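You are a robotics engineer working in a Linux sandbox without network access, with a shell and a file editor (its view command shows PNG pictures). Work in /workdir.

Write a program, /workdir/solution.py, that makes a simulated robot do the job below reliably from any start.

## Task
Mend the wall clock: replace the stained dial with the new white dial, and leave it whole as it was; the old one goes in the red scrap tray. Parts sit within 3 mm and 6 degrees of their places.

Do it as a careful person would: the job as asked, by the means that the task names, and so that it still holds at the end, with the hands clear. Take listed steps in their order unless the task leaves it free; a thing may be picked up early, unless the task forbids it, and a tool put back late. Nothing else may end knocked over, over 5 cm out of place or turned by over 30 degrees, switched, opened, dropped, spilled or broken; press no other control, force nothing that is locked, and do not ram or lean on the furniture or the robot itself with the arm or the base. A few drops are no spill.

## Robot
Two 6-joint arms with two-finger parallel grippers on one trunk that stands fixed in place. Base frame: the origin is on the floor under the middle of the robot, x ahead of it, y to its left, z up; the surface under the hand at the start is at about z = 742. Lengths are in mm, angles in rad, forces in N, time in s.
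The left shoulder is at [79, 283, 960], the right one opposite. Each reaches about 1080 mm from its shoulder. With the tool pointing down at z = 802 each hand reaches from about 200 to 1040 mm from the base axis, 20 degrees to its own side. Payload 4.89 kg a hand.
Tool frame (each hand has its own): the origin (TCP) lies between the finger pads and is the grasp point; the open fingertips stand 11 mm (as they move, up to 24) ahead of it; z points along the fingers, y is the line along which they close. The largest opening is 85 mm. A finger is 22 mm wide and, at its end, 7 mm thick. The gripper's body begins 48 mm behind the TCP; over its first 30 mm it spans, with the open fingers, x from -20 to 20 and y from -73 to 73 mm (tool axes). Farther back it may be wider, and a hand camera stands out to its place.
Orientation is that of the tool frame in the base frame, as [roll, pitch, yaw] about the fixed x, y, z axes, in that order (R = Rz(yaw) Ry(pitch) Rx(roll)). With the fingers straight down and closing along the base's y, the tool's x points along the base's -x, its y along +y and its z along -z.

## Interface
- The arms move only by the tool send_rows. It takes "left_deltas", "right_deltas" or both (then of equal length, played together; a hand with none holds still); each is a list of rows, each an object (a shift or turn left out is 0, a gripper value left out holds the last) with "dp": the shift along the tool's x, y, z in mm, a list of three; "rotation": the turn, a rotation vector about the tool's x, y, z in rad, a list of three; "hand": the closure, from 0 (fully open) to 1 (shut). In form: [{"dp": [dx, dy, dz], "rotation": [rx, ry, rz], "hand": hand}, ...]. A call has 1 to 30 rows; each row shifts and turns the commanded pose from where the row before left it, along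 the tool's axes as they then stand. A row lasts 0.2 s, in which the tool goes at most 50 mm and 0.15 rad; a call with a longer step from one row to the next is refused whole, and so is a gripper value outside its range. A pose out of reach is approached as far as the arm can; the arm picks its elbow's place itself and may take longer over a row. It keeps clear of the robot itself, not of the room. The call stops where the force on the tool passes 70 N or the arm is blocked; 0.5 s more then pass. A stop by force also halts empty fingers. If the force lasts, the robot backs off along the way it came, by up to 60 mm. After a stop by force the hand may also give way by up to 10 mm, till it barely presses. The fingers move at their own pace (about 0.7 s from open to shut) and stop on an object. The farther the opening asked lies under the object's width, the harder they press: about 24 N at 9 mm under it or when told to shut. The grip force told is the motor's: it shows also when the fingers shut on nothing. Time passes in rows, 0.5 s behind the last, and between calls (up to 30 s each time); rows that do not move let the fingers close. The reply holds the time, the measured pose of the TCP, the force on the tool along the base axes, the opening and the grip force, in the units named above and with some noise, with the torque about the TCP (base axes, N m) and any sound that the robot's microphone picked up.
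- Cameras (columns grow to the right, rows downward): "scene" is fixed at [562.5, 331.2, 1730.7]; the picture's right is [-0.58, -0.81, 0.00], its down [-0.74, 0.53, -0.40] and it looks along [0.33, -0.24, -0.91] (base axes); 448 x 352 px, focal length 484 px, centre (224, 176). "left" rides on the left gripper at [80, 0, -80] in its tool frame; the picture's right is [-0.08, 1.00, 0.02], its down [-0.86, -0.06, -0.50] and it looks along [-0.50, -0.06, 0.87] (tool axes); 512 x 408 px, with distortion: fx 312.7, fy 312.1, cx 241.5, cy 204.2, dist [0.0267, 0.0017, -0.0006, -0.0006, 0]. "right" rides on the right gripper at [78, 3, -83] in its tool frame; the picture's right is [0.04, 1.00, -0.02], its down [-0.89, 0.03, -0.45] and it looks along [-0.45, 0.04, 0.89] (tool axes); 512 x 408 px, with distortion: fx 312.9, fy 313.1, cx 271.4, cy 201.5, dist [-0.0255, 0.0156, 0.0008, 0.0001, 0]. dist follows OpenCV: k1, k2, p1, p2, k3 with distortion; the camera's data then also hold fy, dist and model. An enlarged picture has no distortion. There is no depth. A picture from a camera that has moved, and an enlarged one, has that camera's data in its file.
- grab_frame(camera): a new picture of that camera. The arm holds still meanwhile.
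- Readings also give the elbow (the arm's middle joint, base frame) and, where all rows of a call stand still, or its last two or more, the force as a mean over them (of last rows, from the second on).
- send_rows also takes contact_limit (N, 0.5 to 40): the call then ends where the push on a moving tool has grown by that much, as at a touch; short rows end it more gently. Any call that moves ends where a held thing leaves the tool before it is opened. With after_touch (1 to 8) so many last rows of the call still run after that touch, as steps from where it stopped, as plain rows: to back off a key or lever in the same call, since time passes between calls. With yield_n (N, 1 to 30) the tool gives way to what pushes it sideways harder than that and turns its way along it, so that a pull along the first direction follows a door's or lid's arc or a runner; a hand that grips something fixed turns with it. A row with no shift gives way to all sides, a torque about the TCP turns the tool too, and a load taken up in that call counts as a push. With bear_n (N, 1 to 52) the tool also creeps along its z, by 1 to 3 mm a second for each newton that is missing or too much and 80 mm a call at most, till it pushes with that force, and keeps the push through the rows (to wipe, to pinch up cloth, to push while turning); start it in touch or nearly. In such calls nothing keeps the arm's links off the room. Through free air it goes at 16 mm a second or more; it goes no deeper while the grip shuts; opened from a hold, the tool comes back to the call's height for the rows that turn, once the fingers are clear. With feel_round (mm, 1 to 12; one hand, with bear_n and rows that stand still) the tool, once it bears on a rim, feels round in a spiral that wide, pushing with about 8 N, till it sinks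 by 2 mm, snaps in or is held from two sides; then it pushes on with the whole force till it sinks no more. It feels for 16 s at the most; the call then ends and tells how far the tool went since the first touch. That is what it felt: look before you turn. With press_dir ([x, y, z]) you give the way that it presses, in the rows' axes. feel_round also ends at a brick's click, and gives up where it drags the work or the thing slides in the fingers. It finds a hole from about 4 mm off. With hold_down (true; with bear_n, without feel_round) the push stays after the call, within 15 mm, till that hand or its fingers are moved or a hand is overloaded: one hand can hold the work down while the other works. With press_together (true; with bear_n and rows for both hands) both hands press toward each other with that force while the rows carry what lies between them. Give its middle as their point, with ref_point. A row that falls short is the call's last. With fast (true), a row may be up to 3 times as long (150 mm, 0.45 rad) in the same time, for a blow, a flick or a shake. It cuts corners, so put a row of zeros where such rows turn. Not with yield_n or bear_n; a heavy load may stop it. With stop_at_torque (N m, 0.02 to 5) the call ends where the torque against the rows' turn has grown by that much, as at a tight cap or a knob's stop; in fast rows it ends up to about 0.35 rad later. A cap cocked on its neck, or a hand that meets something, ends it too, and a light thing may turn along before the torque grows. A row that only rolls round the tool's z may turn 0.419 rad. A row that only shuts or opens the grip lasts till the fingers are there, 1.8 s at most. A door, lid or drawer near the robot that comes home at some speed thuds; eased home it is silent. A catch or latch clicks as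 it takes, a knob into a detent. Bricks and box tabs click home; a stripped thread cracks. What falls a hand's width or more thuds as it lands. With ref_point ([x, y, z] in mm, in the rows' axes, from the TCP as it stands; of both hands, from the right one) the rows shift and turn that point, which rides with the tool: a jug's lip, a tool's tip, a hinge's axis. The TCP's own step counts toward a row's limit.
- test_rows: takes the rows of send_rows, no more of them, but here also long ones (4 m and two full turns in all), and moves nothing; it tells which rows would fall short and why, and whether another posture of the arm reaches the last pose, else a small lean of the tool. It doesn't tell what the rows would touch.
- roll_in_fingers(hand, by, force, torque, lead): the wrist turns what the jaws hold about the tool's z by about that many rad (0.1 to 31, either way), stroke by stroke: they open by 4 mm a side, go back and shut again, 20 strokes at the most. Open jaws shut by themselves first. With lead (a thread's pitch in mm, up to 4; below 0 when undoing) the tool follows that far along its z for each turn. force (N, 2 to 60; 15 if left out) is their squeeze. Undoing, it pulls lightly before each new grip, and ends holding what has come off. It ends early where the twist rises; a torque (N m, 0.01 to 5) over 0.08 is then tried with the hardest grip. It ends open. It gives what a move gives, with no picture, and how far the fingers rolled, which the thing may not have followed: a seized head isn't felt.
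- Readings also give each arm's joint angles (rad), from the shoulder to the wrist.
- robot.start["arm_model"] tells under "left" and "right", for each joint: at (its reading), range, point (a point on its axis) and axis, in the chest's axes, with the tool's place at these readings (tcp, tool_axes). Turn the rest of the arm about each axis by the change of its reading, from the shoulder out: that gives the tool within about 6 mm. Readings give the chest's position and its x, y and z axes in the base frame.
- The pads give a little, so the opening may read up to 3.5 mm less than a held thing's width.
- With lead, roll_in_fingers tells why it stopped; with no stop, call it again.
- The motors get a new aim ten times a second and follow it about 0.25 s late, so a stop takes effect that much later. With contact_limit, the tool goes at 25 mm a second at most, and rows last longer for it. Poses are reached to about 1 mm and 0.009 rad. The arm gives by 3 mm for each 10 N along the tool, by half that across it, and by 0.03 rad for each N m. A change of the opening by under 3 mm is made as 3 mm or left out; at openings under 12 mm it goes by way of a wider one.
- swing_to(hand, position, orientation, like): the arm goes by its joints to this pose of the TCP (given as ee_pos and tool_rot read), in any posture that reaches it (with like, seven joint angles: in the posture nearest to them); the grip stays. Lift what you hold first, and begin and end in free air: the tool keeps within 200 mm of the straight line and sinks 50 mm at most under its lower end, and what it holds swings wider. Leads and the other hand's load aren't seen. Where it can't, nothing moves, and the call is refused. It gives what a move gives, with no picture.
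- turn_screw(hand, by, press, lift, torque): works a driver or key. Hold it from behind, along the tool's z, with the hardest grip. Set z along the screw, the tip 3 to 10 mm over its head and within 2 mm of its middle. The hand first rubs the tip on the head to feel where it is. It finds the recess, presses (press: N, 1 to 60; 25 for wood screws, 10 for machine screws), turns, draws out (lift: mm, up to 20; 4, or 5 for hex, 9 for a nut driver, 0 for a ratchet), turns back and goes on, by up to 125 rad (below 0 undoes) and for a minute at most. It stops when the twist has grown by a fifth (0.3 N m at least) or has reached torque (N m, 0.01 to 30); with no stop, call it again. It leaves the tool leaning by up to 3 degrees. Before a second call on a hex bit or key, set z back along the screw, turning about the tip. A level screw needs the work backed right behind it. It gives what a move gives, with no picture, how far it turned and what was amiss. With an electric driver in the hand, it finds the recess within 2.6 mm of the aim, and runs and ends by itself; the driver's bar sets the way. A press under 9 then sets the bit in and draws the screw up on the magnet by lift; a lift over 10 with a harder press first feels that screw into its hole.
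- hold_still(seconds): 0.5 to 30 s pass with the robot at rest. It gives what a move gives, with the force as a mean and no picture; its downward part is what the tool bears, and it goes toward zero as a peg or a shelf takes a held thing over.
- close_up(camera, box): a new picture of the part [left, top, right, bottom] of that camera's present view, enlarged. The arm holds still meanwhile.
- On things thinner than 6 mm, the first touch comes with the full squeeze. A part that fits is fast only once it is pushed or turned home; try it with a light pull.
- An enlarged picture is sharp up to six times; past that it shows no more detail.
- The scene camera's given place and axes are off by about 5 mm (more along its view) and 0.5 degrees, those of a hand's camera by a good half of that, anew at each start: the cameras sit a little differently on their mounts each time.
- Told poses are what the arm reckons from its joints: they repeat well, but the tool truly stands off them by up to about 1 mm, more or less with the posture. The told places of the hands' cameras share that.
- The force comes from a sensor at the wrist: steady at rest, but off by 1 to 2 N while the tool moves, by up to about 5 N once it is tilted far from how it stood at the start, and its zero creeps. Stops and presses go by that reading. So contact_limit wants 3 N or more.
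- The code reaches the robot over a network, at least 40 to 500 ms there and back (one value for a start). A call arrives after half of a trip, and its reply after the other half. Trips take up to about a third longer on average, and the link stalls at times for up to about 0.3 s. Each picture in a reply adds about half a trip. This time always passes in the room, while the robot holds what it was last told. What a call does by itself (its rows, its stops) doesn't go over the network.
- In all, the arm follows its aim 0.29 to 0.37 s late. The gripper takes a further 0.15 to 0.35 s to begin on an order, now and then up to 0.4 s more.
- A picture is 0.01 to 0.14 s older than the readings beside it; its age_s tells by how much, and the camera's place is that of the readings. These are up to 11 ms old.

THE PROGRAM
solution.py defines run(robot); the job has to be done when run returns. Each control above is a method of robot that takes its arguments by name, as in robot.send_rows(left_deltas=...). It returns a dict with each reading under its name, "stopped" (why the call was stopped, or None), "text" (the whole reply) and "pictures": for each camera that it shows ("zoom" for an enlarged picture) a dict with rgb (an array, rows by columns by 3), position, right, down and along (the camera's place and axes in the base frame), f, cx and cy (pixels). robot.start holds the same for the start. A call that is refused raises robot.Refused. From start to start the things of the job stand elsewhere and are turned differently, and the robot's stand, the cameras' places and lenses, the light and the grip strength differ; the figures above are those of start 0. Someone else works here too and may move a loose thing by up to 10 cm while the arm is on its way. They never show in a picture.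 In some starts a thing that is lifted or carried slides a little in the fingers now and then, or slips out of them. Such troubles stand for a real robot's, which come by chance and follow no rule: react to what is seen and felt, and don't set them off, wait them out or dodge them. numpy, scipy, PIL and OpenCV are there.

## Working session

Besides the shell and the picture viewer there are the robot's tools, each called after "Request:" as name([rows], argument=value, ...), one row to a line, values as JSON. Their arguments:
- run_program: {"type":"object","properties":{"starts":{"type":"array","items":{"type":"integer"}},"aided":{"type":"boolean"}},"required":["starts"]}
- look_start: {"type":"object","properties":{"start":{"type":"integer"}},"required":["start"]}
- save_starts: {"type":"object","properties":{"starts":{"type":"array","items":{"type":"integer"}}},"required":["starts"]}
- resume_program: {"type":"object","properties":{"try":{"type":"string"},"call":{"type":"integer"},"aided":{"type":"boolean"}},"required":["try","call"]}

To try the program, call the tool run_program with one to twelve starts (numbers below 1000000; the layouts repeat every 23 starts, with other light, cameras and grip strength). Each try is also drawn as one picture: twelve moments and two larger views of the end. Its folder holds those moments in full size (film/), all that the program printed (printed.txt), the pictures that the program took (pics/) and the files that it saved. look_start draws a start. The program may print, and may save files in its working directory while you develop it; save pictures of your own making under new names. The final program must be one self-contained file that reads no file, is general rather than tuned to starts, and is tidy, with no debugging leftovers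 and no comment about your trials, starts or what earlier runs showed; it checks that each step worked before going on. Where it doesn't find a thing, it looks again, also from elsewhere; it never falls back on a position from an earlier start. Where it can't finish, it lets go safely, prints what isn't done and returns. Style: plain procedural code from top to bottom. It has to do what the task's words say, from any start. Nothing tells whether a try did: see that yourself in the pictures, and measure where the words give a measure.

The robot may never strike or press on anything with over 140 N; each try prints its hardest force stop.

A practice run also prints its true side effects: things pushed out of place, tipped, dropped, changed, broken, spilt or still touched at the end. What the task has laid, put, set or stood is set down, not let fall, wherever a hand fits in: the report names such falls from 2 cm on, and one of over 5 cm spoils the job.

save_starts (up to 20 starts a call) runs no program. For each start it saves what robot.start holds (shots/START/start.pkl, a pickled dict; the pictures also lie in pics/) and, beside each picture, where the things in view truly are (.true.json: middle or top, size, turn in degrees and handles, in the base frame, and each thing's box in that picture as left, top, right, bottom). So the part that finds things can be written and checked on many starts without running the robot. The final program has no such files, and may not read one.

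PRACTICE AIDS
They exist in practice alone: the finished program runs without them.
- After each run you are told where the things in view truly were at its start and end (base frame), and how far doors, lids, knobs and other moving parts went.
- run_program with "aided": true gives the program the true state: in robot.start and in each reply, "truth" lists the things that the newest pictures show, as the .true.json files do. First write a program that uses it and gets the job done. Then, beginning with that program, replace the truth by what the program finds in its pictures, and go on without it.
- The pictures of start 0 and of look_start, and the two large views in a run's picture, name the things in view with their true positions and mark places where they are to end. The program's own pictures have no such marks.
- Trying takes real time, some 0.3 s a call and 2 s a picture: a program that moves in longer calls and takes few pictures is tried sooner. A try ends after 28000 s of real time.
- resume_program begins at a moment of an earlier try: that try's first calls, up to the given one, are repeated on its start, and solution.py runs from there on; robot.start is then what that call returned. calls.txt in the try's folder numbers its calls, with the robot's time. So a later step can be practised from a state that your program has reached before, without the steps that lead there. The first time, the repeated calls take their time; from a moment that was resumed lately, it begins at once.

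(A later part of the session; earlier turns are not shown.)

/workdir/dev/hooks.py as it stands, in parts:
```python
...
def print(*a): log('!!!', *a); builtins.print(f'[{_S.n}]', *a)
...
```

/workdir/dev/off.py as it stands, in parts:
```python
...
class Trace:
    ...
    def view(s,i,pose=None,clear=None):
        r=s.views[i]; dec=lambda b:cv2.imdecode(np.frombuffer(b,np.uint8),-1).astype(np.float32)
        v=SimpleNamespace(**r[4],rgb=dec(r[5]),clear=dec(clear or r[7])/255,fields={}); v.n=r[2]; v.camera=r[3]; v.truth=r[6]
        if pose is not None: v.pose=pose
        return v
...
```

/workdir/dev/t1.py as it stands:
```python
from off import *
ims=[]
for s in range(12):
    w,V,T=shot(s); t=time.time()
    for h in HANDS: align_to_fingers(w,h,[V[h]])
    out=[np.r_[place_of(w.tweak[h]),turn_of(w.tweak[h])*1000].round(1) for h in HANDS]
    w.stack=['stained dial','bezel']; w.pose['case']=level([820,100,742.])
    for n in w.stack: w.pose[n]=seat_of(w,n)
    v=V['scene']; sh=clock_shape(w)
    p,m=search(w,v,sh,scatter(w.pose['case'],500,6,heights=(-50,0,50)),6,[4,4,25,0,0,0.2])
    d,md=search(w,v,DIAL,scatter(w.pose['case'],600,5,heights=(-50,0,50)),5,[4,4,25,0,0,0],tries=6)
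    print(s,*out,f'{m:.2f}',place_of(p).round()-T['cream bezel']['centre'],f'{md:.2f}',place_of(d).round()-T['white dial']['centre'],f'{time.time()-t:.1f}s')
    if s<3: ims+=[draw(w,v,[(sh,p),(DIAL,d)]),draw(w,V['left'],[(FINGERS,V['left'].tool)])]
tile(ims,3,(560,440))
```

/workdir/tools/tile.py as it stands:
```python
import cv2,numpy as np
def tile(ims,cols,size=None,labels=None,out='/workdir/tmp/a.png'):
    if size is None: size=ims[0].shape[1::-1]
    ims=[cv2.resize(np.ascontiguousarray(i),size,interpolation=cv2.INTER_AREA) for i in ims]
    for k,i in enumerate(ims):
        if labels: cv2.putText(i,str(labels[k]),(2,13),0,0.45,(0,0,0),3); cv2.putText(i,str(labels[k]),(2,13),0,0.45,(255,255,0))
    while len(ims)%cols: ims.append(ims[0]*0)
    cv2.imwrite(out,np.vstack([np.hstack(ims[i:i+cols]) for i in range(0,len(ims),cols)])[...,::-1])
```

```bash
cd /workdir && cat src/80_task.py
```

```text
# ---------------------------------------------------------------- handling parts

ARM_STIFFNESS = 2.2


def holding(w, hand):
    """Whether the fingers stand as far apart as the part in hand is wide."""
    gap = w.now[hand + "_finger_gap"]
    width = BULK[w.held][0][3] if abs(w.grip[2, 1]) > 0.7 else WIDTH[w.held]
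    return 0.7 < gap < 8 if w.held in DIALS else abs(gap - width * w.scale) < 4


def height_over(w, hand, tool):
    return w.now[hand + "_ee_pos"][2] - tool[2, 3]


def touch(w, hand, tool):
    """Lower the fingers till they touch, which should be at this pose."""
    move(w, hand, [raised(tool, HOVER)], 4, contact_limit=5)
    settle(w, hand, raised(tool, HOVER))
    if not follow(w, hand, [raised(tool, -7)], 1, contact_limit=4):
        raise Setback("the fingers did not meet the clock")


def bear(w, hand, force):
    """Press straight down with this force, till the hand is moved again."""
    send(w, hand, [{}] * 12, bear_n=force, press_dir=(-w.aim[hand][2, :3]).tolist(), hold_down=True)
    w.aim[hand] = raised(tool_pose(w, hand), -w.now[hand + "_force"][2] / ARM_STIFFNESS)


def way_in(tool):
    """The poses by which the second hand comes in from its side to just over a pose."""
    over = raised(tool, HOVER)
    return [frame(-50 * unit(over[:3, 2] * [1, 1, 0])) @ over @ frame((0, 0, -80)), over @ frame((0, 0, -45)), over]


def lend_hand(w, helper, tool, gap):
    """Bring the second hand's fingers to touch the clock beside the first."""
    aside, *rest_of_way = way_in(tool)
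    move(w, helper, route(w, helper, aside, 85), 40, gap)
    move(w, helper, rest_of_way, 5, contact_limit=8)
    touch(w, helper, tool)


def withdraw(w, helper):
    """Take the second hand off the clock and out of the way. Fingers that spring back may stop a move, which then goes on."""
    if apart(w.aim[helper], rest_pose(w, helper)) > 5:
        aside, back, over = way_in(raised(tool_pose(w, helper), 2))
        for pose, step in ((over, 3), (back, 10), (aside, 15)):
            for _ in range(3):
                if not follow(w, helper, [pose], step):
                    break
        rest(w, helper)


def pull_off(w, hand, name):
    """Pull the held part out of its catch, harder each time, while the other hand holds the clock down."""
    helper, start, slack = OTHER[hand], w.aim[hand], w.now[hand + "_force"][2]
    tools, costs, gap = steadying_poses(w, helper, name)
    tools, (costs,) = side_by_side(start[None], WIDTH[name], tools, costs, gap)
    free = False
    try:
        if not np.isfinite(costs.min()):
            raise Setback("the other hand cannot hold the clock down")
        lend_hand(w, helper, tools[costs.argmin()], gap)
        for hold, stretch in ((20, 5), (30, 9), (45, 14), (52, 20)) if name == "bezel" else ((20, 8), (35, 17), (48, 27), (52, 38)):
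            bear(w, helper, hold)
            stopped = follow(w, hand, [raised(start, stretch)], 2)
            free = "pop" in w.heard or (height_over(w, hand, start) > 4 and slack - w.now[hand + "_force"][2] < 5 and holding(w, hand))
            if free or stopped:
                break
        if not free:
            raise Setback(f"the {name} did not come off")
    finally:
        if not free:
            follow(w, hand, [start if holding(w, hand) else w.aim[hand]], 2)
            set_gap(w, hand, opening(w, name))
        withdraw(w, helper)


def pick_up(w, name, goal):
    """Take a part and lift it clear. Returns the hand, and the goal and place that the grip was chosen for."""
    for _ in range(4):
        hand, grip, next_goal, place = plan_move(w, name, goal)
        expected, was = w.pose[name] @ grip, whereabouts(w, name)
        travel(w, hand, raised(expected, 55), opening(w, name) + (16 if name in SMALL else 0))
        locate(w, hand, name)
        tool = w.pose[name] @ grip
        if whereabouts(w, name) != was:
            raise Setback(f"the {name} does not lie as it did")
        if apart(tool, expected) < 15 and np.linalg.norm(turn_of(inverse(tool) @ expected)) < 0.15 and np.isfinite(strain(w, hand, tool)):
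            break
    else:
        raise Setback(f"the {name} was never where it had been seen")
    if not np.allclose(w.aim[hand], raised(expected, 55)):
        travel(w, hand, raised(tool, 55), opening(w, name))
    move(w, hand, [raised(tool, 45), raised(tool, 20)], 10, opening(w, name))
    settle(w, hand, raised(tool, 20))
    if follow(w, hand, [tool], 4, contact_limit=5) and height_over(w, hand, tool) > 2.5:
        raise Setback(f"the fingers met something above the {name}")
    w.held, w.holder, w.heard = name, hand, ""
    set_gap(w, hand, 0)
    w.grip = inverse(w.pose[name]) @ tool_pose(w, hand)
    if not holding(w, hand):
        let_go(w, hand)
        raise Setback(f"the fingers missed the {name}")
    if name in w.stack:
        if name in CLICKING:
            pull_off(w, hand, name)
        else:
            move(w, hand, [raised(w.aim[hand], 7)], 0.7)
        w.stack.remove(name)
        del w.fitted[len(w.stack):]
        move(w, hand, [raised(tool, max(height_over(w, hand, tool) + 2, post_top(w) + 8 - w.pose[name][2, 3]))], 4)
    else:
        move(w, hand, [raised(w.aim[hand], 20)], 4)
    return hand, next_goal, place


def post_top(w):
    return w.bench + 63 * w.scale


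def hover_pose(w, goal, place):
    """Where the tool holds a part for the last look before it goes down to its place."""
    return raised(place, post_top(w) + 24 - place[2, 3] if goal == "clock" else 45) @ w.grip


def look_past_load(w, hand, goal):
    """Measure how the held part sits. Returns the pictures, less what that part hides."""
    if not holding(w, hand):
        raise Setback(f"the {w.held} is no longer in the fingers")
    views = [look(w, hand)]
    post = apply(w.pose["case"], grid((-10, 10), (-10, 10), (45, 63)) * w.scale)
    if w.held in SMALL:
        points = corners_of(w, w.held, views[0].tool @ inverse(w.grip), 10)
        views.append(look_closely(w, hand, np.vstack([points, post]) if goal == "clock" else points))
    if not measure_grip(w, views[-1]) and goal == "clock":
        raise Setback(f"the {w.held} is not to be seen in the fingers")
    views = [behind(w, view, w.held) for view in views]
    if goal == "clock" and not w.stack and in_sight(w, views[0], w.pose["case"], NOON_MARKS) > 0.7:
        points = np.vstack([post, apply(w.pose["case"], NOON_MARKS[:, :3] * w.scale)])
        views.append(behind(w, look_closely(w, hand, points), w.held))
    return views


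def vantage(w, hand, view, above, goal):
    """A tool pose near `above` from which fingers and load, as this view shows them, hide least of the goal."""
    if goal == "tray":
        groups = [apply(w.pose["tray"], grid((-0.5, 0, 0.5), (-0.5, 0, 0.5), [1]) * [*w.tray_size, TRAY_RIM])] * 3
    else:
        groups = [apply(w.pose["case"], edges[:, :3] * w.scale) for edges in (line(32 * UP, 66 * UP, 5), NOON_MARKS, circle(75, 32, 20))]
    tools = scatter(above, 160, 20, (0, -0.6, 0.6), (0, 40, 80))
    cameras = inverse(tools @ inverse(view.tool) @ view.pose)
    clear = cv2.erode(view.clear, np.ones((21, 21)))
    hidden = sum(1 - sample(clear, pixels(view, apply(cameras, points))).mean(1) for points in groups)
    costs = (strain(w, hand, tools, 0, terrain(w, [w.held])) + 5 * hidden + apart(tools, above) / 200 + apart(tools, w.aim[hand]) / 400
             + np.abs(wrap(yaw_of(tools) - yaw_of(above))) + (tools[:, 2, 3] - above[2, 3]) / 50 + (apart(tools, w.aim[hand]) < 15))
    return tools[costs.argmin()]


def line_up(w, hand, goal, place):
    """Bring the held part over its place, checking both by sight. Returns the place as it now is."""
    name, host = w.held, {"clock": "case", "tray": "tray"}.get(goal)
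    on_host = inverse(w.pose[host]) @ place if host else None
    goal_known, views = True, None
    if goal == "clock" and name in DIALS:
        goal_known = w.clock_known = False
        views = look_past_load(w, hand, None)
    for _ in range(7):
        above = hover_pose(w, goal, place)
        if not np.isfinite(strain(w, hand, place @ w.grip)):
            raise Setback(f"the {name} cannot be put there as it is held")
        travel(w, hand, above if goal_known else vantage(w, hand, views[0], above, goal))
        views = look_past_load(w, hand, goal)
        if host:
            goal_known = track_clock(w, views) if goal == "clock" else track_tray(w, views[0])
            place = w.pose[host] @ on_host
        change = inverse(w.aim[hand]) @ hover_pose(w, goal, place)
        if goal_known and np.linalg.norm(place_of(change)) < 8 and np.linalg.norm(turn_of(change)) < 0.15:
            return place
    raise Setback(f"the {name} could not be lined up with its place")


def fingertips_level(w, tool):
    """The height of the gripper's lowest point while it holds its part at this pose."""
    return apply(tool, gripper_points(WIDTH[w.held] * w.scale))[:, 2].min()


def let_go(w, hand):
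    name = w.held
    w.pose[name] = tool_pose(w, hand) @ inverse(w.grip)
    set_gap(w, hand, opening(w, name))
    w.held = None
    clear = w.aim[hand] @ frame((0, 0, -12))
    move(w, hand, [clear, raised(clear, 43)], 7)


def set_down(w, hand, goal, place):
    """Lower the held part till it stands on the bench or in the tray, and let go."""
    name, ground = w.held, w.bench + TRAY_FLOOR * (goal == "tray")
    tool = line_up(w, hand, goal, place) @ w.grip
    tool = raised(tool, max(0, ground - fingertips_level(w, tool)))
    move(w, hand, [raised(tool, 40)], 6)
    touched = follow(w, hand, [raised(tool, 4)], 4, contact_limit=4) or follow(w, hand, [raised(tool, -6)], 0.8, contact_limit=3)
    if not touched or not holding(w, hand) or height_over(w, hand, tool) > 2.2 + w.setbacks + 2 * (name not in SMALL):
        w.bad_spots.append(place)
        raise Setback(f"the {name} did not come to stand at the right height")
    let_go(w, hand)
    pose = w.pose[name] if tilt_of(w.pose[name]) > 0.3 else level(place_of(w.pose[name]), yaw_of(w.pose[name]))
    w.pose[name] = raised(pose, ground - apply(pose, hull_of(w, name))[:, 2].min())
    locate(w, hand, name)


def sits_true(w, name):
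    """Whether a part is on its seat: sideways, in height, in tilt and, unless it is round, in turn."""
    off = inverse(seat_of(w, name)) @ w.pose[name]
    return np.hypot(*off[:2, 3]) < 2 and abs(off[2, 3]) < 2 and tilt_of(off) < 0.035 and (name in CLICKING or abs(yaw_of(off)) < 0.06)


def inspect(w, hand, name):
    """Measure how the part last put on sits on the clock."""
    locate(w, hand, "case")
    shape, seat, view = clock_shape(w, name), seat_of(w, name), w.last_view[hand]
    if name in SMALL:
        view = look_closely(w, hand, corners_of(w, name, seat, 14))
        seeds = scatter(seat, 0, 1, np.arange(-0.6, 0.61, 0.04) if name in POINTERS else (0,), np.arange(0, 9))
        pose, mark = search(w, [view], shape, seeds, 1, [0.2, 0.2, 1, 0.005, 0.005, 0.04 * (name in POINTERS)], tries=2)
    else:
        pose, mark = search(w, [view], shape, scatter(seat, 4, 2), 2, [1, 1, 2, 0.03, 0.03, 0], tries=1)
    pose = confirmed(w, [view], name, pose, mark, FREE)
    if pose is None:
        w.lost = w.stack.pop()
        raise Setback(f"the {name} is not to be seen on the clock")
    w.pose[name] = pose
    if not sits_true(w, name):
        raise Setback(f"the {name} does not sit true")


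def press_home(w, hand, name):
    """Press on a part with shut fingers, harder each time, till it snaps in: on the bezel, from both sides at once."""
    helper, top = OTHER[hand], top_of(w, name)
    across = (70 * w.scale if name == "bezel" else 0) * unit(np.array([0.4, SIDE[hand], 0]))
    tools, costs = touches(w, hand, top + across, (-0.2, 0, 0.2, 0.4, 0.6))
    costs += np.abs(wrap(yaw_of(tools) - yaw_of(w.aim[hand]))) / 4
    if name == "bezel":
        others, pairs = side_by_side(tools, 0, *helping_touches(w, helper, top - across))
        costs += pairs.min(1)
    if not np.isfinite(costs.min()):
        raise Setback(f"the {name} is out of reach for pressing")
    tool = tools[costs.argmin()]
    travel(w, hand, raised(tool, 30), 0)
    try:
        touch(w, hand, tool)
        if name == "bezel":
            lend_hand(w, helper, others[pairs[costs.argmin()].argmin()], 0)
        for force in (6, 12, 20, 30, 40, 52):
            for presser in (HANDS if name == "bezel" else [hand]):
                bear(w, presser, force)
            if snapped(w):
                return
        follow(w, hand, [raised(w.aim[hand], -5)], 0.7)
        if not snapped(w):
            raise Setback(f"the {name} did not snap in")
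    finally:
        follow(w, hand, [raised(tool, 6)], 3)
        withdraw(w, helper)
        follow(w, hand, [raised(tool, 50)], 10)
        w.aim[hand] = tool_pose(w, hand)


def snapped(w):
    return "snap" in w.heard or "click" in w.heard


def lower_to_seat(w, hand, place):
    """Lower the held part over the post. Returns whether it came to bear at the height of its seat."""
    name, tool = w.held, place @ w.grip
    if fingertips_level(w, tool) < place[2, 3] + 0.3:
        raise Setback(f"the fingers reach below the {name}")
    entry = 9 if name == "bezel" else post_top(w) + 3 - place[2, 3]
    move(w, hand, [raised(tool, height_over(w, hand, tool) - 5)], 4)
    move(w, hand, [raised(tool, entry)], 4, contact_limit=6)
    settle(w, hand, raised(tool, entry))
    w.heard = ""
    if name in CLICKING:
        touched = follow(w, hand, [raised(tool, -7)], 0.8, contact_limit=8)
    else:
        touched = (all(follow(w, hand, [raised(tool, 2)], step, contact_limit=6) for step in (1.6, 0.8, 0.8))
                   or follow(w, hand, [raised(tool, -4)], 0.5, contact_limit=3))
    return touched and holding(w, hand) and abs(height_over(w, hand, tool)) < 2.5


def mount(w, hand):
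    """Put the held part on its seat, check how it sits, and press it home if it clicks on."""
    name = w.held
    for twist in (0, 0.03, -0.03):
        place = line_up(w, hand, "clock", seat_of(w, name) @ level((0, 0, 0), twist * (name in DIALS)))
        if lower_to_seat(w, hand, place):
            break
        move(w, hand, [hover_pose(w, "clock", place)], 3)
    else:
        raise Setback(f"the {name} did not go down to its seat")
    let_go(w, hand)
    w.pose[name] = seat_of(w, name)
    w.stack.append(name)
    inspect(w, hand, name)
    if name in CLICKING and not snapped(w):
        press_home(w, hand, name)
    w.fitted.append(name)


# ---------------------------------------------------------------- the job

def recover(w):
    """After a setback: put down whatever is still held, and find again whatever has gone missing."""
    hand, name = w.holder, w.held
    if name in w.stack:
        w.held = None
    elif name and holding(w, hand):
        places, costs = places_for(w, name, "bench", w.grip[None])
        costs = costs + reach_costs(w, hand, name, places @ w.grip)
        set_down(w, hand, "bench", places[costs.argmin(), 0])
    elif name:
        w.pose[name], w.held, w.lost = tool_pose(w, hand) @ inverse(w.grip), None, name
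    if w.lost:
        if not find_again(w, hand, w.lost):
            raise Setback(f"the {w.lost} was not found")
        w.lost = None
    if not w.clock_known and not strays(w):
        locate(w, w.main, "case")


def strays(w):
    """The parts that lie neither on their seats nor flat on the ground, the topmost first."""
    return sorted((name for name in SEATS if whereabouts(w, name) == "astray"), key=lambda name: -w.pose[name][2, 3])


def steps_left(w):
    """What is still to be done as things now stand: pairs of a part and where it has to go."""
    good = 0
    while good < len(w.fitted) and sits_true(w, w.fitted[good]):
        good += 1
    off = strays(w) + w.stack[good:][::-1] + ["stained dial"] * (whereabouts(w, "stained dial") == "bench")
    if off == w.stack[good:] == MENDED[good:good + 1]:
        off = []
    return [(name, "tray" if name == "stained dial" else "bench") for name in off] + [(name, "clock") for name in MENDED[good:]]


def look_over(w):
    """A last look at the clock and into the tray."""
    for name in ("case", "stained dial"):
        spot = place_of(w.pose[name])
        hand = min(HANDS, key=lambda each: np.linalg.norm(spot - w.shoulder[each]))
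        go_and_see(w, hand, spot, 240)
        locate(w, hand, name)
    locate(w, hand, "tray")


def mend(w):
    """Do step after step, each chosen anew from how things stand, and try again after setbacks."""
    for _ in range(50):
        try:
            recover(w)
            for name, goal in steps_left(w)[:1]:
                hand, goal, place = pick_up(w, name, goal)
                if goal == "clock":
                    mount(w, hand)
                else:
                    set_down(w, hand, goal, place)
                w.setbacks = 0
            if not steps_left(w):
                look_over(w)
            if not steps_left(w):
                return
        except Setback as setback:
            print(f"Setback: {setback}")
            w.setbacks += 1
            if w.setbacks > 6:
                break
    raise Setback("there were too many setbacks")


def stand_clear(w):
    """Put down what is still in the fingers, right where it is, and take both arms back."""
    if w.held and w.held not in w.stack:
        hand = w.holder
        follow(w, hand, [raised(w.aim[hand], w.bench - fingertips_level(w, w.aim[hand]))], 4, contact_limit=4)
        set_gap(w, hand, opening(w, w.held))
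    w.held = None
    for hand in HANDS:
        follow(w, hand, route(w, hand, rest_pose(w, hand), w.now[hand + "_finger_gap"]), 30)


def new_world(robot):
    """All that the program knows, as it stands before it has looked at anything."""
    start = robot.start
    w = SimpleNamespace(robot=robot, now=start, heard="", held=None, holder=None, grip=None, lost=None,
                        bad_spots=[], setbacks=0, dice=np.random.default_rng(0), clutter=np.zeros(MAP_CELLS.shape[:2]),
                        bench=BENCH_ABOUT, scale=1.0, pose={"case": np.eye(4)}, clock_known=True, fitted=[],
                        stack=["stained dial", "hour hand", "minute hand", "cap", "bezel"],
                        tweak={camera: np.eye(4) for camera in ("scene", *HANDS)}, mount={}, last_view={})
    w.pose.update({name: seat_of(w, name) for name in w.stack})
    w.aim = {hand: tool_pose(w, hand) for hand in HANDS}
    w.shoulder = {hand: np.add(start["chest position"], start["arm_model"][hand]["point"][0]) for hand in HANDS}
    return w


def run(robot):
    w, stock_taken = new_world(robot), False
    try:
        take_stock(w)
        stock_taken = True
        mend(w)
        print("The clock is mended and the stained dial lies in the tray.")
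    except (Setback, robot.Refused) as setback:
        left = ", ".join(f"{name} to the {goal}" for name, goal in steps_left(w)) if stock_taken else "everything"
        print(f"Stopped: {setback}. Not done: {left or 'the last check'}.")
    finally:
        stand_clear(w)
```

```bash
cd /workdir; cat tools/f.sh; cat dev/hooks.py; cat dev/drop.py; cat dev/off.py
```

```text
f() { awk -v a=$2 -v b=$3 '{ if (match($0,/#[0-9]+/)) n=substr($0,RSTART+1,RLENGTH-1)+0; if (n>=a && n<=b) print }' /workdir/runs/$1/log.txt | sed 's/^ *//; s/stopped in row/ST/; s/; the commanded pose.*measured one//; s/ ([a-z]* hand): the force on the tool changed by as much as was asked//; s/.contact_limit.: /lim/; s/, /,/g; s/  */ /g; s/ \[[0-9.]*s\]//' | cut -c1-200; }
g() { f "$@" | grep -v '^search\|^read_noon'; }


# ======================= DEV HOOKS
import pickle, time, traceback, builtins
np.set_printoptions(precision=2, suppress=True, linewidth=220)
_LOG = open('log.txt', 'w'); _TRACE = open('trace.pkl', 'wb'); _S = SimpleNamespace(n=0, truth={}, w=None, views=0, t=0, fmax=0, fresh=set())
_TN = {'clock case': 'case', 'brass hand cap': 'cap', 'cream bezel': 'bezel', 'red scrap tray': 'tray'}
def log(*a): _LOG.write(' '.join(map(str, a)) + '\n'); _LOG.flush()
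def print(*a): log('!!!', *a); builtins.print(f'[{_S.n}]', *a)
def _dump(x): pickle.dump(x, _TRACE); _TRACE.flush()
def _truth(r):
    if r.get('truth'): _S.fresh = set()
    for t in r.get('truth') or []:
        if 'centre' in t:
            n = _TN.get(t['name'], t['name']); n = 'bezel' if 'bezel' in n else 'cap' if 'hand cap' in n else n
            _S.truth[n] = t; _S.fresh.add(n)
def _tp(n):
    t = _S.truth[n]; a = np.radians(t['yaw'] + 90)
    return level(np.array([*t['centre'][:2], t['foot_top_z'][0]]) - (n != 'tray') * heading(a) * (t['size'][1] - t['size'][0]) / 2, a)
def _cmp(w, n):
    if n not in w.pose: return f'{n}: unknown'
    s = f"{n} at {place_of(w.pose[n])} yaw {np.degrees(yaw_of(w.pose[n])):.1f} tilt {np.degrees(tilt_of(w.pose[n])):.1f}"
    if n in _S.fresh: s += f"  ERR {place_of(w.pose[n]) - place_of(_tp(n))} yaw {np.degrees(wrap(yaw_of(w.pose[n]) - yaw_of(_tp(n)))):.1f} truetilt {_S.truth[n]['tilt']}"
    return s
class _Spy:
    def __init__(s, robot): s.r, s.start, s.Refused = robot, robot.start, robot.Refused; _truth(s.start)
    def __getattr__(s, name):
        def call(**kw):
            r = getattr(s.r, name)(**kw); _S.n += 1; _truth(r)
            if name in ('grab_frame', 'close_up'): return r
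            _S.t = r['time']
            extra = [l for l in r['text'].split('\n') if not l.startswith(('left', 'right', 'chest', 'time', 'hardest', 'stops so', 'stopped', 'truth'))]
            for h in HANDS:
                if h + '_deltas' in kw or kw.get('hand') == h:
                    rows = kw.get(h + '_deltas', [])
                    log(f"      #{_S.n} t={r['time']:.0f} {h[0]} {len(rows)}r {({k: v for k, v in kw.items() if 'deltas' not in k and k != 'press_dir'} or '')} p={r[h+'_ee_pos']} F={r[h+'_force']} gap={r[h+'_finger_gap']}/{r[h+'_grasp_force']:.0f}" + (f" otherF={r[OTHER[h]+'_force']} {r[OTHER[h]+'_ee_pos']}" if np.linalg.norm(r[OTHER[h]+'_force']) > 4 else ''), (r['stopped'] or '').split('; the commanded')[0][:220], [e[:110] for e in extra if e and e not in (r['stopped'] or '')] or '')
            return r
        return call
def _light(x):
    if isinstance(x, SimpleNamespace) and hasattr(x, 'rgb'): return ('view', x.id, x.pose, cv2.imencode('.png', (x.clear * 255).astype(np.uint8))[1].tobytes())
    if isinstance(x, (list, tuple)): return [_light(v) for v in x]
    if isinstance(x, dict): return {k: _light(v) for k, v in x.items() if k not in ('pictures', 'truth', 'text', 'arm_model')}
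    if isinstance(x, np.ndarray) and x.size > 5000: return ('packed', cv2.imencode('.png', x.astype(np.uint16))[1].tobytes())
    return x
_make_view = make_view
def make_view(w, camera, picture):
    v = _make_view(w, camera, picture); v.id = _S.views; _S.views += 1
    _dump(('view', v.id, _S.n, camera, {k: x for k, x in vars(v).items() if k not in ('rgb', 'clear', 'fields')}, cv2.imencode('.png', v.rgb.astype(np.uint8))[1].tobytes(), {n: _S.truth[n] for n in _S.fresh}, _light(v)[3]))
    return v
def _spy(name, tell, snap=True, before=None):
    if name not in globals(): return
    inner = globals()[name]
    def outer(w, *a, **k):
        _S.w = w; t0 = time.process_time()
        if snap: _dump(('call', name, _S.n, _light({k: v for k, v in vars(w).items() if k != 'robot'}), _light(a)))
        if before: log(before(w, *a))
        r = inner(w, *a, **k)
        if tell: log(f"  {name} [{time.process_time() - t0:.1f}s] {tell(w, r, *a)}")
        return r
    globals()[name] = outer
_spy('search', lambda w, r, v, sh, seeds, *a: f"  v{v[0].id} n={len(seeds)} mark {r[1]:.2f}", False)
_spy('read_noon', lambda w, r, v, *a: f"  v{v.id} match {r[1]:.2f}", False)
_spy('spot_clock', lambda w, r, *a: f"{r} scale {w.scale:.3f} " + _cmp(w, 'case'))
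_spy('survey_clock', lambda w, r, *a: f"scale {w.scale:.4f} true {_S.truth.get('case', {'size': [0, 0]})['size'][1] / 229.3:.4f} tweak {place_of(w.tweak[w.main])} " + _cmp(w, 'case'))
_spy('track_clock', lambda w, r, *a: f"{r} " + _cmp(w, 'case'))
_spy('read_clock_turn', lambda w, r, *a: f"{r} " + _cmp(w, 'case'))
_spy('spot_tray', lambda w, r, *a: f"{r} " + _cmp(w, 'tray') + f" size {getattr(w, 'tray_size', 0)}")
_spy('track_tray', lambda w, r, *a: f"{r} " + _cmp(w, 'tray'))
_spy('spot_white_dial', lambda w, r, *a: f"{r} " + _cmp(w, 'white dial'))
_spy('find_lying', lambda w, r, h, v, n: f"{r} " + _cmp(w, n))
_spy('measure_grip', lambda w, r, *a: f'{r} ' + _cmp(w, w.held) + f" intool {place_of(inverse(w.grip))}")
_spy('inspect', lambda w, r, h, n: _cmp(w, n))
_spy('find_again', lambda w, r, h, n: f"{r} {whereabouts(w, n)} " + _cmp(w, n))
_spy('hunt', lambda w, r, h, n, s, reach: f"{reach} v{r[2][0].id} mark {r[1]:.2f} at {place_of(r[0])} tilt {np.degrees(tilt_of(r[0])):.0f}")
_spy('lower_to_seat', lambda w, r, h, p: f"{bool(r)} over {height_over(w, h, p @ w.grip):.1f}")
_spy('read_pointers', None)
_spy('map_bench', lambda w, r, *a: f"front {w.front} wall {w.wall}")
_spy('plan_move', lambda w, r, n, g: f"{r[0]} -> {r[2]} {place_of(r[3])} grip {place_of(r[1])} lean {np.pi - tilt_of(r[1]):.2f}")
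_spy('pick_up', None, True, lambda w, n, g: f"===== {n} -> {g}   (call {_S.n}, t={_S.t})")
for _n in ('mount', 'set_down', 'line_up', 'press_home', 'pull_off'): _spy(_n, None, True, lambda w, *a, _n=_n: f" -- {_n}")
_run = run
def run(robot):
    try: _run(_Spy(robot))
    except Exception: print(traceback.format_exc()[-900:])
    log(f"END t={_S.t} cpu={time.process_time():.0f} views={_S.views}")
# ---- forced drops
_D = SimpleNamespace(rng=None, left=None, done=set(), parts=('bezel',) + DIALS, p=0.75)
_send, _pick = send, pick_up
def pick_up(w, name, goal):
    if _D.rng is None: _D.rng = np.random.default_rng(int(abs(w.robot.start['left_ee_pos'][0]) * 10) + 1)
    _D.left = None
    if name in _D.parts and (name, goal) not in _D.done and _D.rng.random() < _D.p and whereabouts(w, name) != 'astray':
        _D.left = _D.rng.uniform(0, 1); _D.gone = 0; _D.z0 = None
    _D.done.add((name, goal))
    return _pick(w, name, goal)
def send(w, hand, rows, **limits):
    if _D.left is not None and w.held and hand == w.holder:
        if _D.z0 is None: _D.z0 = 1; _D.at = 15 + 300 * _D.left ** 1.5
        for k, row in enumerate(rows):
            _D.gone += np.linalg.norm(row.get('dp', 0))
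            if _D.gone > _D.at:
                _D.left = None
                r = _send(w, hand, rows[:k + 1], **limits)
                if r: return r
                print(f'DROP {w.held} after {_D.gone:.0f}')
                _send(w, hand, [{'hand': 1 - (w.now[hand + '_finger_gap'] + 14) / 85}]); _send(w, hand, [{'hand': 1}])
                w.aim[hand] = tool_pose(w, hand); w.now['stopped'] = 'the held thing left the tool'
                return w.now['stopped']
    return _send(w, hand, rows, **limits)
import sys,glob,pickle,json,time; sys.path[:0]=['/workdir/tools']
from tile import tile
for f in sorted(glob.glob('/workdir/src/*.py')): exec(compile(open(f).read(),f,'exec'))
np.set_printoptions(precision=2,suppress=True,linewidth=200)
def shot(s):
    st=pickle.load(open(f'/workdir/shots/{s}/start.pkl','rb')); T={}
    for f in glob.glob(f'/workdir/shots/{s}/pics/*.true.json'):
        for t in json.load(open(f))['things']: T[t['name']]=t
    w=SimpleNamespace(now=st,tweak={c:np.eye(4) for c in('scene','left','right')},mount={},scale=1.0,pose={},stack=[],last_view={},bench=742.,held={})
    return w,{c:make_view(w,c,st['pictures'][c]) for c in('scene','left','right')},T
def draw(w,view,items,k=2):
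    im=cv2.resize((view.rgb*(0.6+0.4*view.clear[...,None])+(1-view.clear[...,None])*[0,0,50]).astype(np.uint8),None,fx=k,fy=k)
    for shape,pose in items:
        M=to_camera(w,view,pose); e=outline(shape,place_of(inverse(M)))
        for u in np.clip(pixels(view,apply(M,e[:,:3])),-999,9999): cv2.circle(im,tuple(np.round((u*k+(k-1)/2)*16).astype(int).tolist()),26,(0,255,255),-1,cv2.LINE_AA,4)
    return im
class Trace:
    def __init__(s, d):
        d='/workdir/runs/'+d; f=open(d+'/trace.pkl','rb'); s.views={}; s.calls=[]
        while True:
            try: r=pickle.load(f)
            except Exception: break
            if r[0]=='view': s.views[r[1]]=r
            else: s.calls.append(r)
    def view(s,i,pose=None,clear=None):
        r=s.views[i]; dec=lambda b:cv2.imdecode(np.frombuffer(b,np.uint8),-1).astype(np.float32)
        v=SimpleNamespace(**r[4],rgb=dec(r[5]),clear=dec(clear or r[7])/255,fields={}); v.n=r[2]; v.camera=r[3]; v.truth=r[6]
        if pose is not None: v.pose=pose
        return v
    def heavy(s,x):
        if isinstance(x,tuple) and len(x) and isinstance(x[0],str) and x[0]=='view': return s.view(*x[1:])
        if isinstance(x,tuple) and len(x) and isinstance(x[0],str) and x[0]=='packed': return cv2.imdecode(np.frombuffer(x[1],np.uint8),-1).astype(float)
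        if isinstance(x,list): return [s.heavy(v) for v in x]
        if isinstance(x,dict): return {k:s.heavy(v) for k,v in x.items()}
        return x.copy() if isinstance(x,np.ndarray) else x
    def state(s,c):
        w=SimpleNamespace(**s.heavy(c[3])); w.n=c[2]; w.trace=s
        return (w,*s.heavy(c[4]))
    def each(s,name,n=None):
        for c in s.calls:
            if c[1]==name and n in (None,c[2]): yield s.state(c)
    def at(s,name,n=None): return next(s.each(name,n))
def _next(w,zoom):
    for i,r in w.trace.views.items():
        if r[2]>w.n and (r[4]['dist'] is None and r[4]['fx']>500 or r[4]['dist'] is None and r[3]!='scene')==zoom:
            w.n=r[2]; return w.trace.view(i)
def look(w,camera):
    w.last_view[camera]=_next(w,False); return w.last_view[camera]
def look_closely(w,camera,points): return _next(w,True)
def true_pose(v,n):
    t=v.truth[n]; a=np.radians(t['yaw']+90)
    return level(np.array([*t['centre'][:2],t['foot_top_z'][0]])-(n!='tray')*heading(a)*(t['size'][1]-t['size'][0])/2,a)
def world(s):
    w0,V,T=shot(s); t=time.time()
    w=new_world(SimpleNamespace(start=w0.now)); w.mount=w0.mount
    for h in HANDS: align_to_fingers(w,h,[V[h]])
    ok=spot_clock(w,V['scene']); e=place_of(w.pose['case'])[:2]-T['cream bezel']['centre'][:2]; es=w.scale-T['cream bezel']['size'][0]/174
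    w.scale=T['clock case']['size'][1]/229.3; w.bench=T['clock case']['foot_top_z'][0]
    w.pose['case']=level((*T['cream bezel']['centre'][:2],w.bench),np.radians(T['clock case']['yaw']+90)); w.pose.update({n:seat_of(w,n) for n in w.stack})
    w.main = min(HANDS, key=lambda hand: np.linalg.norm(place_of(w.pose["case"]) - w.shoulder[hand]))
    align_scene_camera(w,V['scene']); map_bench(w,list(V.values()))
    ok2=spot_tray(w,V['scene']) or spot_tray(w,V['left'])
    tr=T.get('scrap'); d=T['white dial']; y=np.radians(d['yaw']+90)
    w.pose['white dial']=level(np.array([*d['centre'][:2],w.bench])-5*heading(y),y)
    map_bench(w,list(V.values()))
    return w
```

```bash
cd /workdir && . tools/f.sh; g 020_start24 205 240 | cut -c1-220; tail -30 runs/020_start24/printed.txt | cut -c1-200
```

```text
#205 t=410 l 3r p=[857.8,441.0,813.5] F=[-0.6,0.3,-1.1] gap=4.4/34 
#206 t=413 l 12r p=[867.0,240.5,896.4] F=[0.2,0.0,-1.0] gap=4.4/34 
measure_grip True white dial at [850.09 305.96 868.66] yaw 14.6 tilt 0.0 ERR [ 0.44 0.12 -0.34] yaw -0.4 truetilt 0 intool [-0.11 61.17 40.17]
read_clock_turn True case at [889.63 164.36 740.57] yaw -19.2 tilt 0.0 ERR [-0.19 -0.53 -0.43] yaw -0.2 truetilt 0
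track_clock True case at [889.62 164.35 740.57] yaw -19.2 tilt 0.0 ERR [-0.19 -0.53 -0.43] yaw -0.2 truetilt 0
#209 t=417 l 8r p=[867.4,99.8,856.4] F=[0.0,-0.2,-1.2] gap=4.4/34 
measure_grip True white dial at [888.96 163.83 828.98] yaw -19.0 tilt 0.0 ERR [ 0.22 -0.64 -0.02] yaw 0.0 truetilt 0 intool [-0.1 61.2 40.15]
track_clock True case at [889.62 164.35 740.57] yaw -19.2 tilt 0.0 ERR [-0.19 -0.53 -0.43] yaw -0.2 truetilt 0
#211 t=419 l 3r p=[867.4,100.0,850.0] F=[-0.4,0.0,-0.9] gap=4.4/33 
#212 t=421 l 5r {lim6} p=[867.6,100.3,835.4] F=[0.1,-0.2,-0.6] gap=4.4/33 
#213 t=422 l 2r p=[867.6,100.1,836.5] F=[0.1,-0.5,-0.8] gap=4.4/34 
#214 t=428 l 22r {lim6} p=[868.0,100.5,801.9] F=[-0.4,-0.4,-0.4] gap=4.4/34 
#215 t=429 l 14r {lim3} p=[868.1,100.5,801.4] F=[-0.5,-0.4,0.1] gap=4.4/33 ST 4 
lower_to_seat True over 0.1
#216 t=431 l 2r p=[868.1,100.5,801.4] F=[-0.7,-0.4,-0.2] gap=12.9/0 
#217 t=433 l 9r p=[866.5,98.3,856.2] F=[-0.2,0.0,-0.5] gap=12.9/0 
read_clock_turn True case at [890.43 164.68 740.57] yaw -19.5 tilt 0.0 ERR [ 0.62 -0.2 -0.43] yaw -0.5 truetilt 0
track_clock True case at [890.58 164.64 740.57] yaw -19.5 tilt 0.0 ERR [ 0.76 -0.24 -0.43] yaw -0.5 truetilt 0
inspect white dial at [890.66 164.51 773.98] yaw -19.4 tilt 0.2 ERR [-0.09 0.05 -0.02] yaw -0.4 truetilt 0
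===== hour hand -> clock (call 218,t=433.4)
plan_move left -> clock [890.58 164.64 776.92] grip [-0. -0. 25.43] lean 0.00
#219 t=438 l 15r p=[842.8,19.9,820.1] F=[-0.7,0.1,0.4] gap=48.8/0 
find_lying False hour hand at [843.64 20.18 740.29] yaw -110.2 tilt 0.0 ERR [13.51 68.6 -0.71] yaw -142.2 truetilt 0
#221 t=440 l 3r p=[843.1,20.0,839.8] F=[0.0,0.6,-0.4] gap=48.8/0 
#222 t=443 l 9r p=[839.5,28.8,840.8] F=[-0.4,0.1,0.6] gap=84.9/0 
#225 t=447 l 15r p=[851.8,27.0,840.9] F=[0.0,0.2,0.3] gap=84.9/0 
hunt 50 v63 mark 0.41 at [831.43 66.46 754.16] tilt 59
#228 t=454 l 6r p=[850.9,73.3,827.3] F=[-0.3,-0.3,0.0] gap=84.9/0 
#231 t=458 l 15r p=[837.6,45.6,827.5] F=[0.2,-0.2,0.1] gap=84.9/0 
hunt 14 v67 mark 0.35 at [825.88 77.9 767.79] tilt 69
#234 t=466 l 19r p=[428.8,270.8,1060.0] F=[0.2,0.2,0.8] gap=84.9/0 
#235 t=468 r 2r p=[430.3,-270.0,1062.8] F=[0.2,0.1,-0.3] gap=62.3/0 
!!! 0),np.arange(0,6.28,0.03)),1,[0,0,0,0,0,0.03],tries=2)
File "solution.py",line 1804,in outer
r = inner(w,*a,**k)
File "solution.py",line 422,in search
marks = marks_of(w,views,shape,seeds,0.6 * spacing)
File "solution.py",line 412,in marks_of
marks += agreement(view,shape,seen,blur * view.fx / np.median(np.linalg.norm(place_of(seen),axis=1)))
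~~~~~~~~~^^^^^^^^^^^^^^^^^^^^^^^^^^^^^^^^^^^^^^^^^^^^^^^^^^^^^^^^^^^^^^^^^^^^^^^^^^^^^^^^^^^^^^^
File "solution.py",line 344,in agreement
found = sample(field,at)
File "solution.py",line 240,in sample
return cv2.remap(image,at[...,0],at[...,1],cv2.INTER_LINEAR)
~~~~~~~~~^^^^^^^^^^^^^^^^^^^^^^^^^^^^^^^^^^^^^^^^^^^^^^^^^
cv2.error: OpenCV(4.12.0) /io/opencv/modules/imgproc/src/imgwarp.cpp:1703: error: (-215:Assertion failed) !_map1.empty() in function 'remap'


END t=467.8 cpu=36 views=70
[38] DROP bezel after 152
[40] Setback: the held thing left the tool
[149] DROP stained dial after 216
[151] Setback: the held thing left the tool
[235]  0), np.arange(0, 6.28, 0.03)), 1, [0, 0, 0, 0, 0, 0.03], tries=2)
  File "solution.py", line 1804, in outer
    r = inner(w, *a, **k)
  File "solution.py", line 422, in search
    marks = marks_of(w, views, shape, seeds, 0.6 * spacing)
  File "solution.py", line 412, in marks_of
    marks += agreement(view, shape, seen, blur * view.fx / np.median(np.linalg.norm(place_of(seen), axis=1)))
             ~~~~~~~~~^^^^^^^^^^^^^^^^^^^^^^^^^^^^^^^^^^^^^^^^^^^^^^^^^^^^^^^^^^^^^^^^^^^^^^^^^^^^^^^^^^^^^^^
  File "solution.py", line 344, in agreement
    found = sample(field, at)
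  File "solution.py", line 240, in sample
    return cv2.remap(image, at[..., 0], at[..., 1], cv2.INTER_LINEAR)
           ~~~~~~~~~^^^^^^^^^^^^^^^^^^^^^^^^^^^^^^^^^^^^^^^^^^^^^^^^^
cv2.error: OpenCV(4.12.0) /io/opencv/modules/imgproc/src/imgwarp.cpp:1703: error: (-215:Assertion failed) !_map1.empty() in function 'remap'
```

```bash
cd /workdir && grep -n "hour hand" runs/020_start24/log.txt | cut -c1-200; cd dev; cat > /tmp/a.py <<'E'
from off import *
T=Trace('020_start24')
tile([T.view(i).rgb.astype(np.uint8) for i in (61,62,63,64,65,67)],3,(480,384),[str(i) for i in (61,62,63,64,65,67)])
for i in T.views:
    r=T.views[i]
    if 'hour hand' in r[6]: print(i,r[2],r[6]['hour hand']['centre'],r[6]['hour hand']['yaw'])
E
cp /tmp/a.py t1.py; python3 t1.py | tail -22
```

```text
172:===== hour hand -> bench   (call 122, t=245.9)
191:  measure_grip [0.4s] True hour hand at [842.57  19.87 783.7 ] yaw -108.5 tilt 0.0  ERR [ 0.24 -0.44 -1.3 ] yaw -0.5 truetilt 0 intool [-0.2  -0.01 25.58]
200:  find_lying [0.3s] True hour hand at [843.64  20.18 740.29] yaw -110.2 tilt 0.0  ERR [-0.15 -0.97 -0.71] yaw -0.2 truetilt 0
337:===== hour hand -> clock   (call 218, t=433.4)
342:  find_lying [0.2s] False hour hand at [843.64  20.18 740.29] yaw -110.2 tilt 0.0  ERR [13.51 68.6  -0.71] yaw -142.2 truetilt 0
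48 165 [842.0, -41.0, 746.0] -58.0
49 167 [842.0, -41.0, 746.0] -58.0
50 174 [842.0, -41.0, 746.0] -58.0
51 180 [842.0, -41.0, 746.0] -58.0
52 182 [842.0, -41.0, 746.0] -58.0
53 190 [842.0, -41.0, 746.0] -58.0
54 196 [842.0, -41.0, 746.0] -58.0
55 198 [842.0, -41.0, 746.0] -58.0
56 204 [842.0, -41.0, 746.0] -58.0
57 207 [842.0, -41.0, 746.0] -58.0
58 208 [842.0, -41.0, 746.0] -58.0
59 210 [842.0, -41.0, 746.0] -58.0
60 218 [842.0, -41.0, 746.0] -58.0
61 220 [842.0, -41.0, 746.0] -58.0
62 223 [842.0, -41.0, 746.0] -58.0
63 224 [842.0, -41.0, 746.0] -58.0
64 226 [842.0, -41.0, 746.0] -58.0
65 227 [842.0, -41.0, 746.0] -58.0
66 229 [842.0, -41.0, 746.0] -58.0
67 230 [842.0, -41.0, 746.0] -58.0
68 232 [842.0, -41.0, 746.0] -58.0
69 233 [842.0, -41.0, 746.0] -58.0
```

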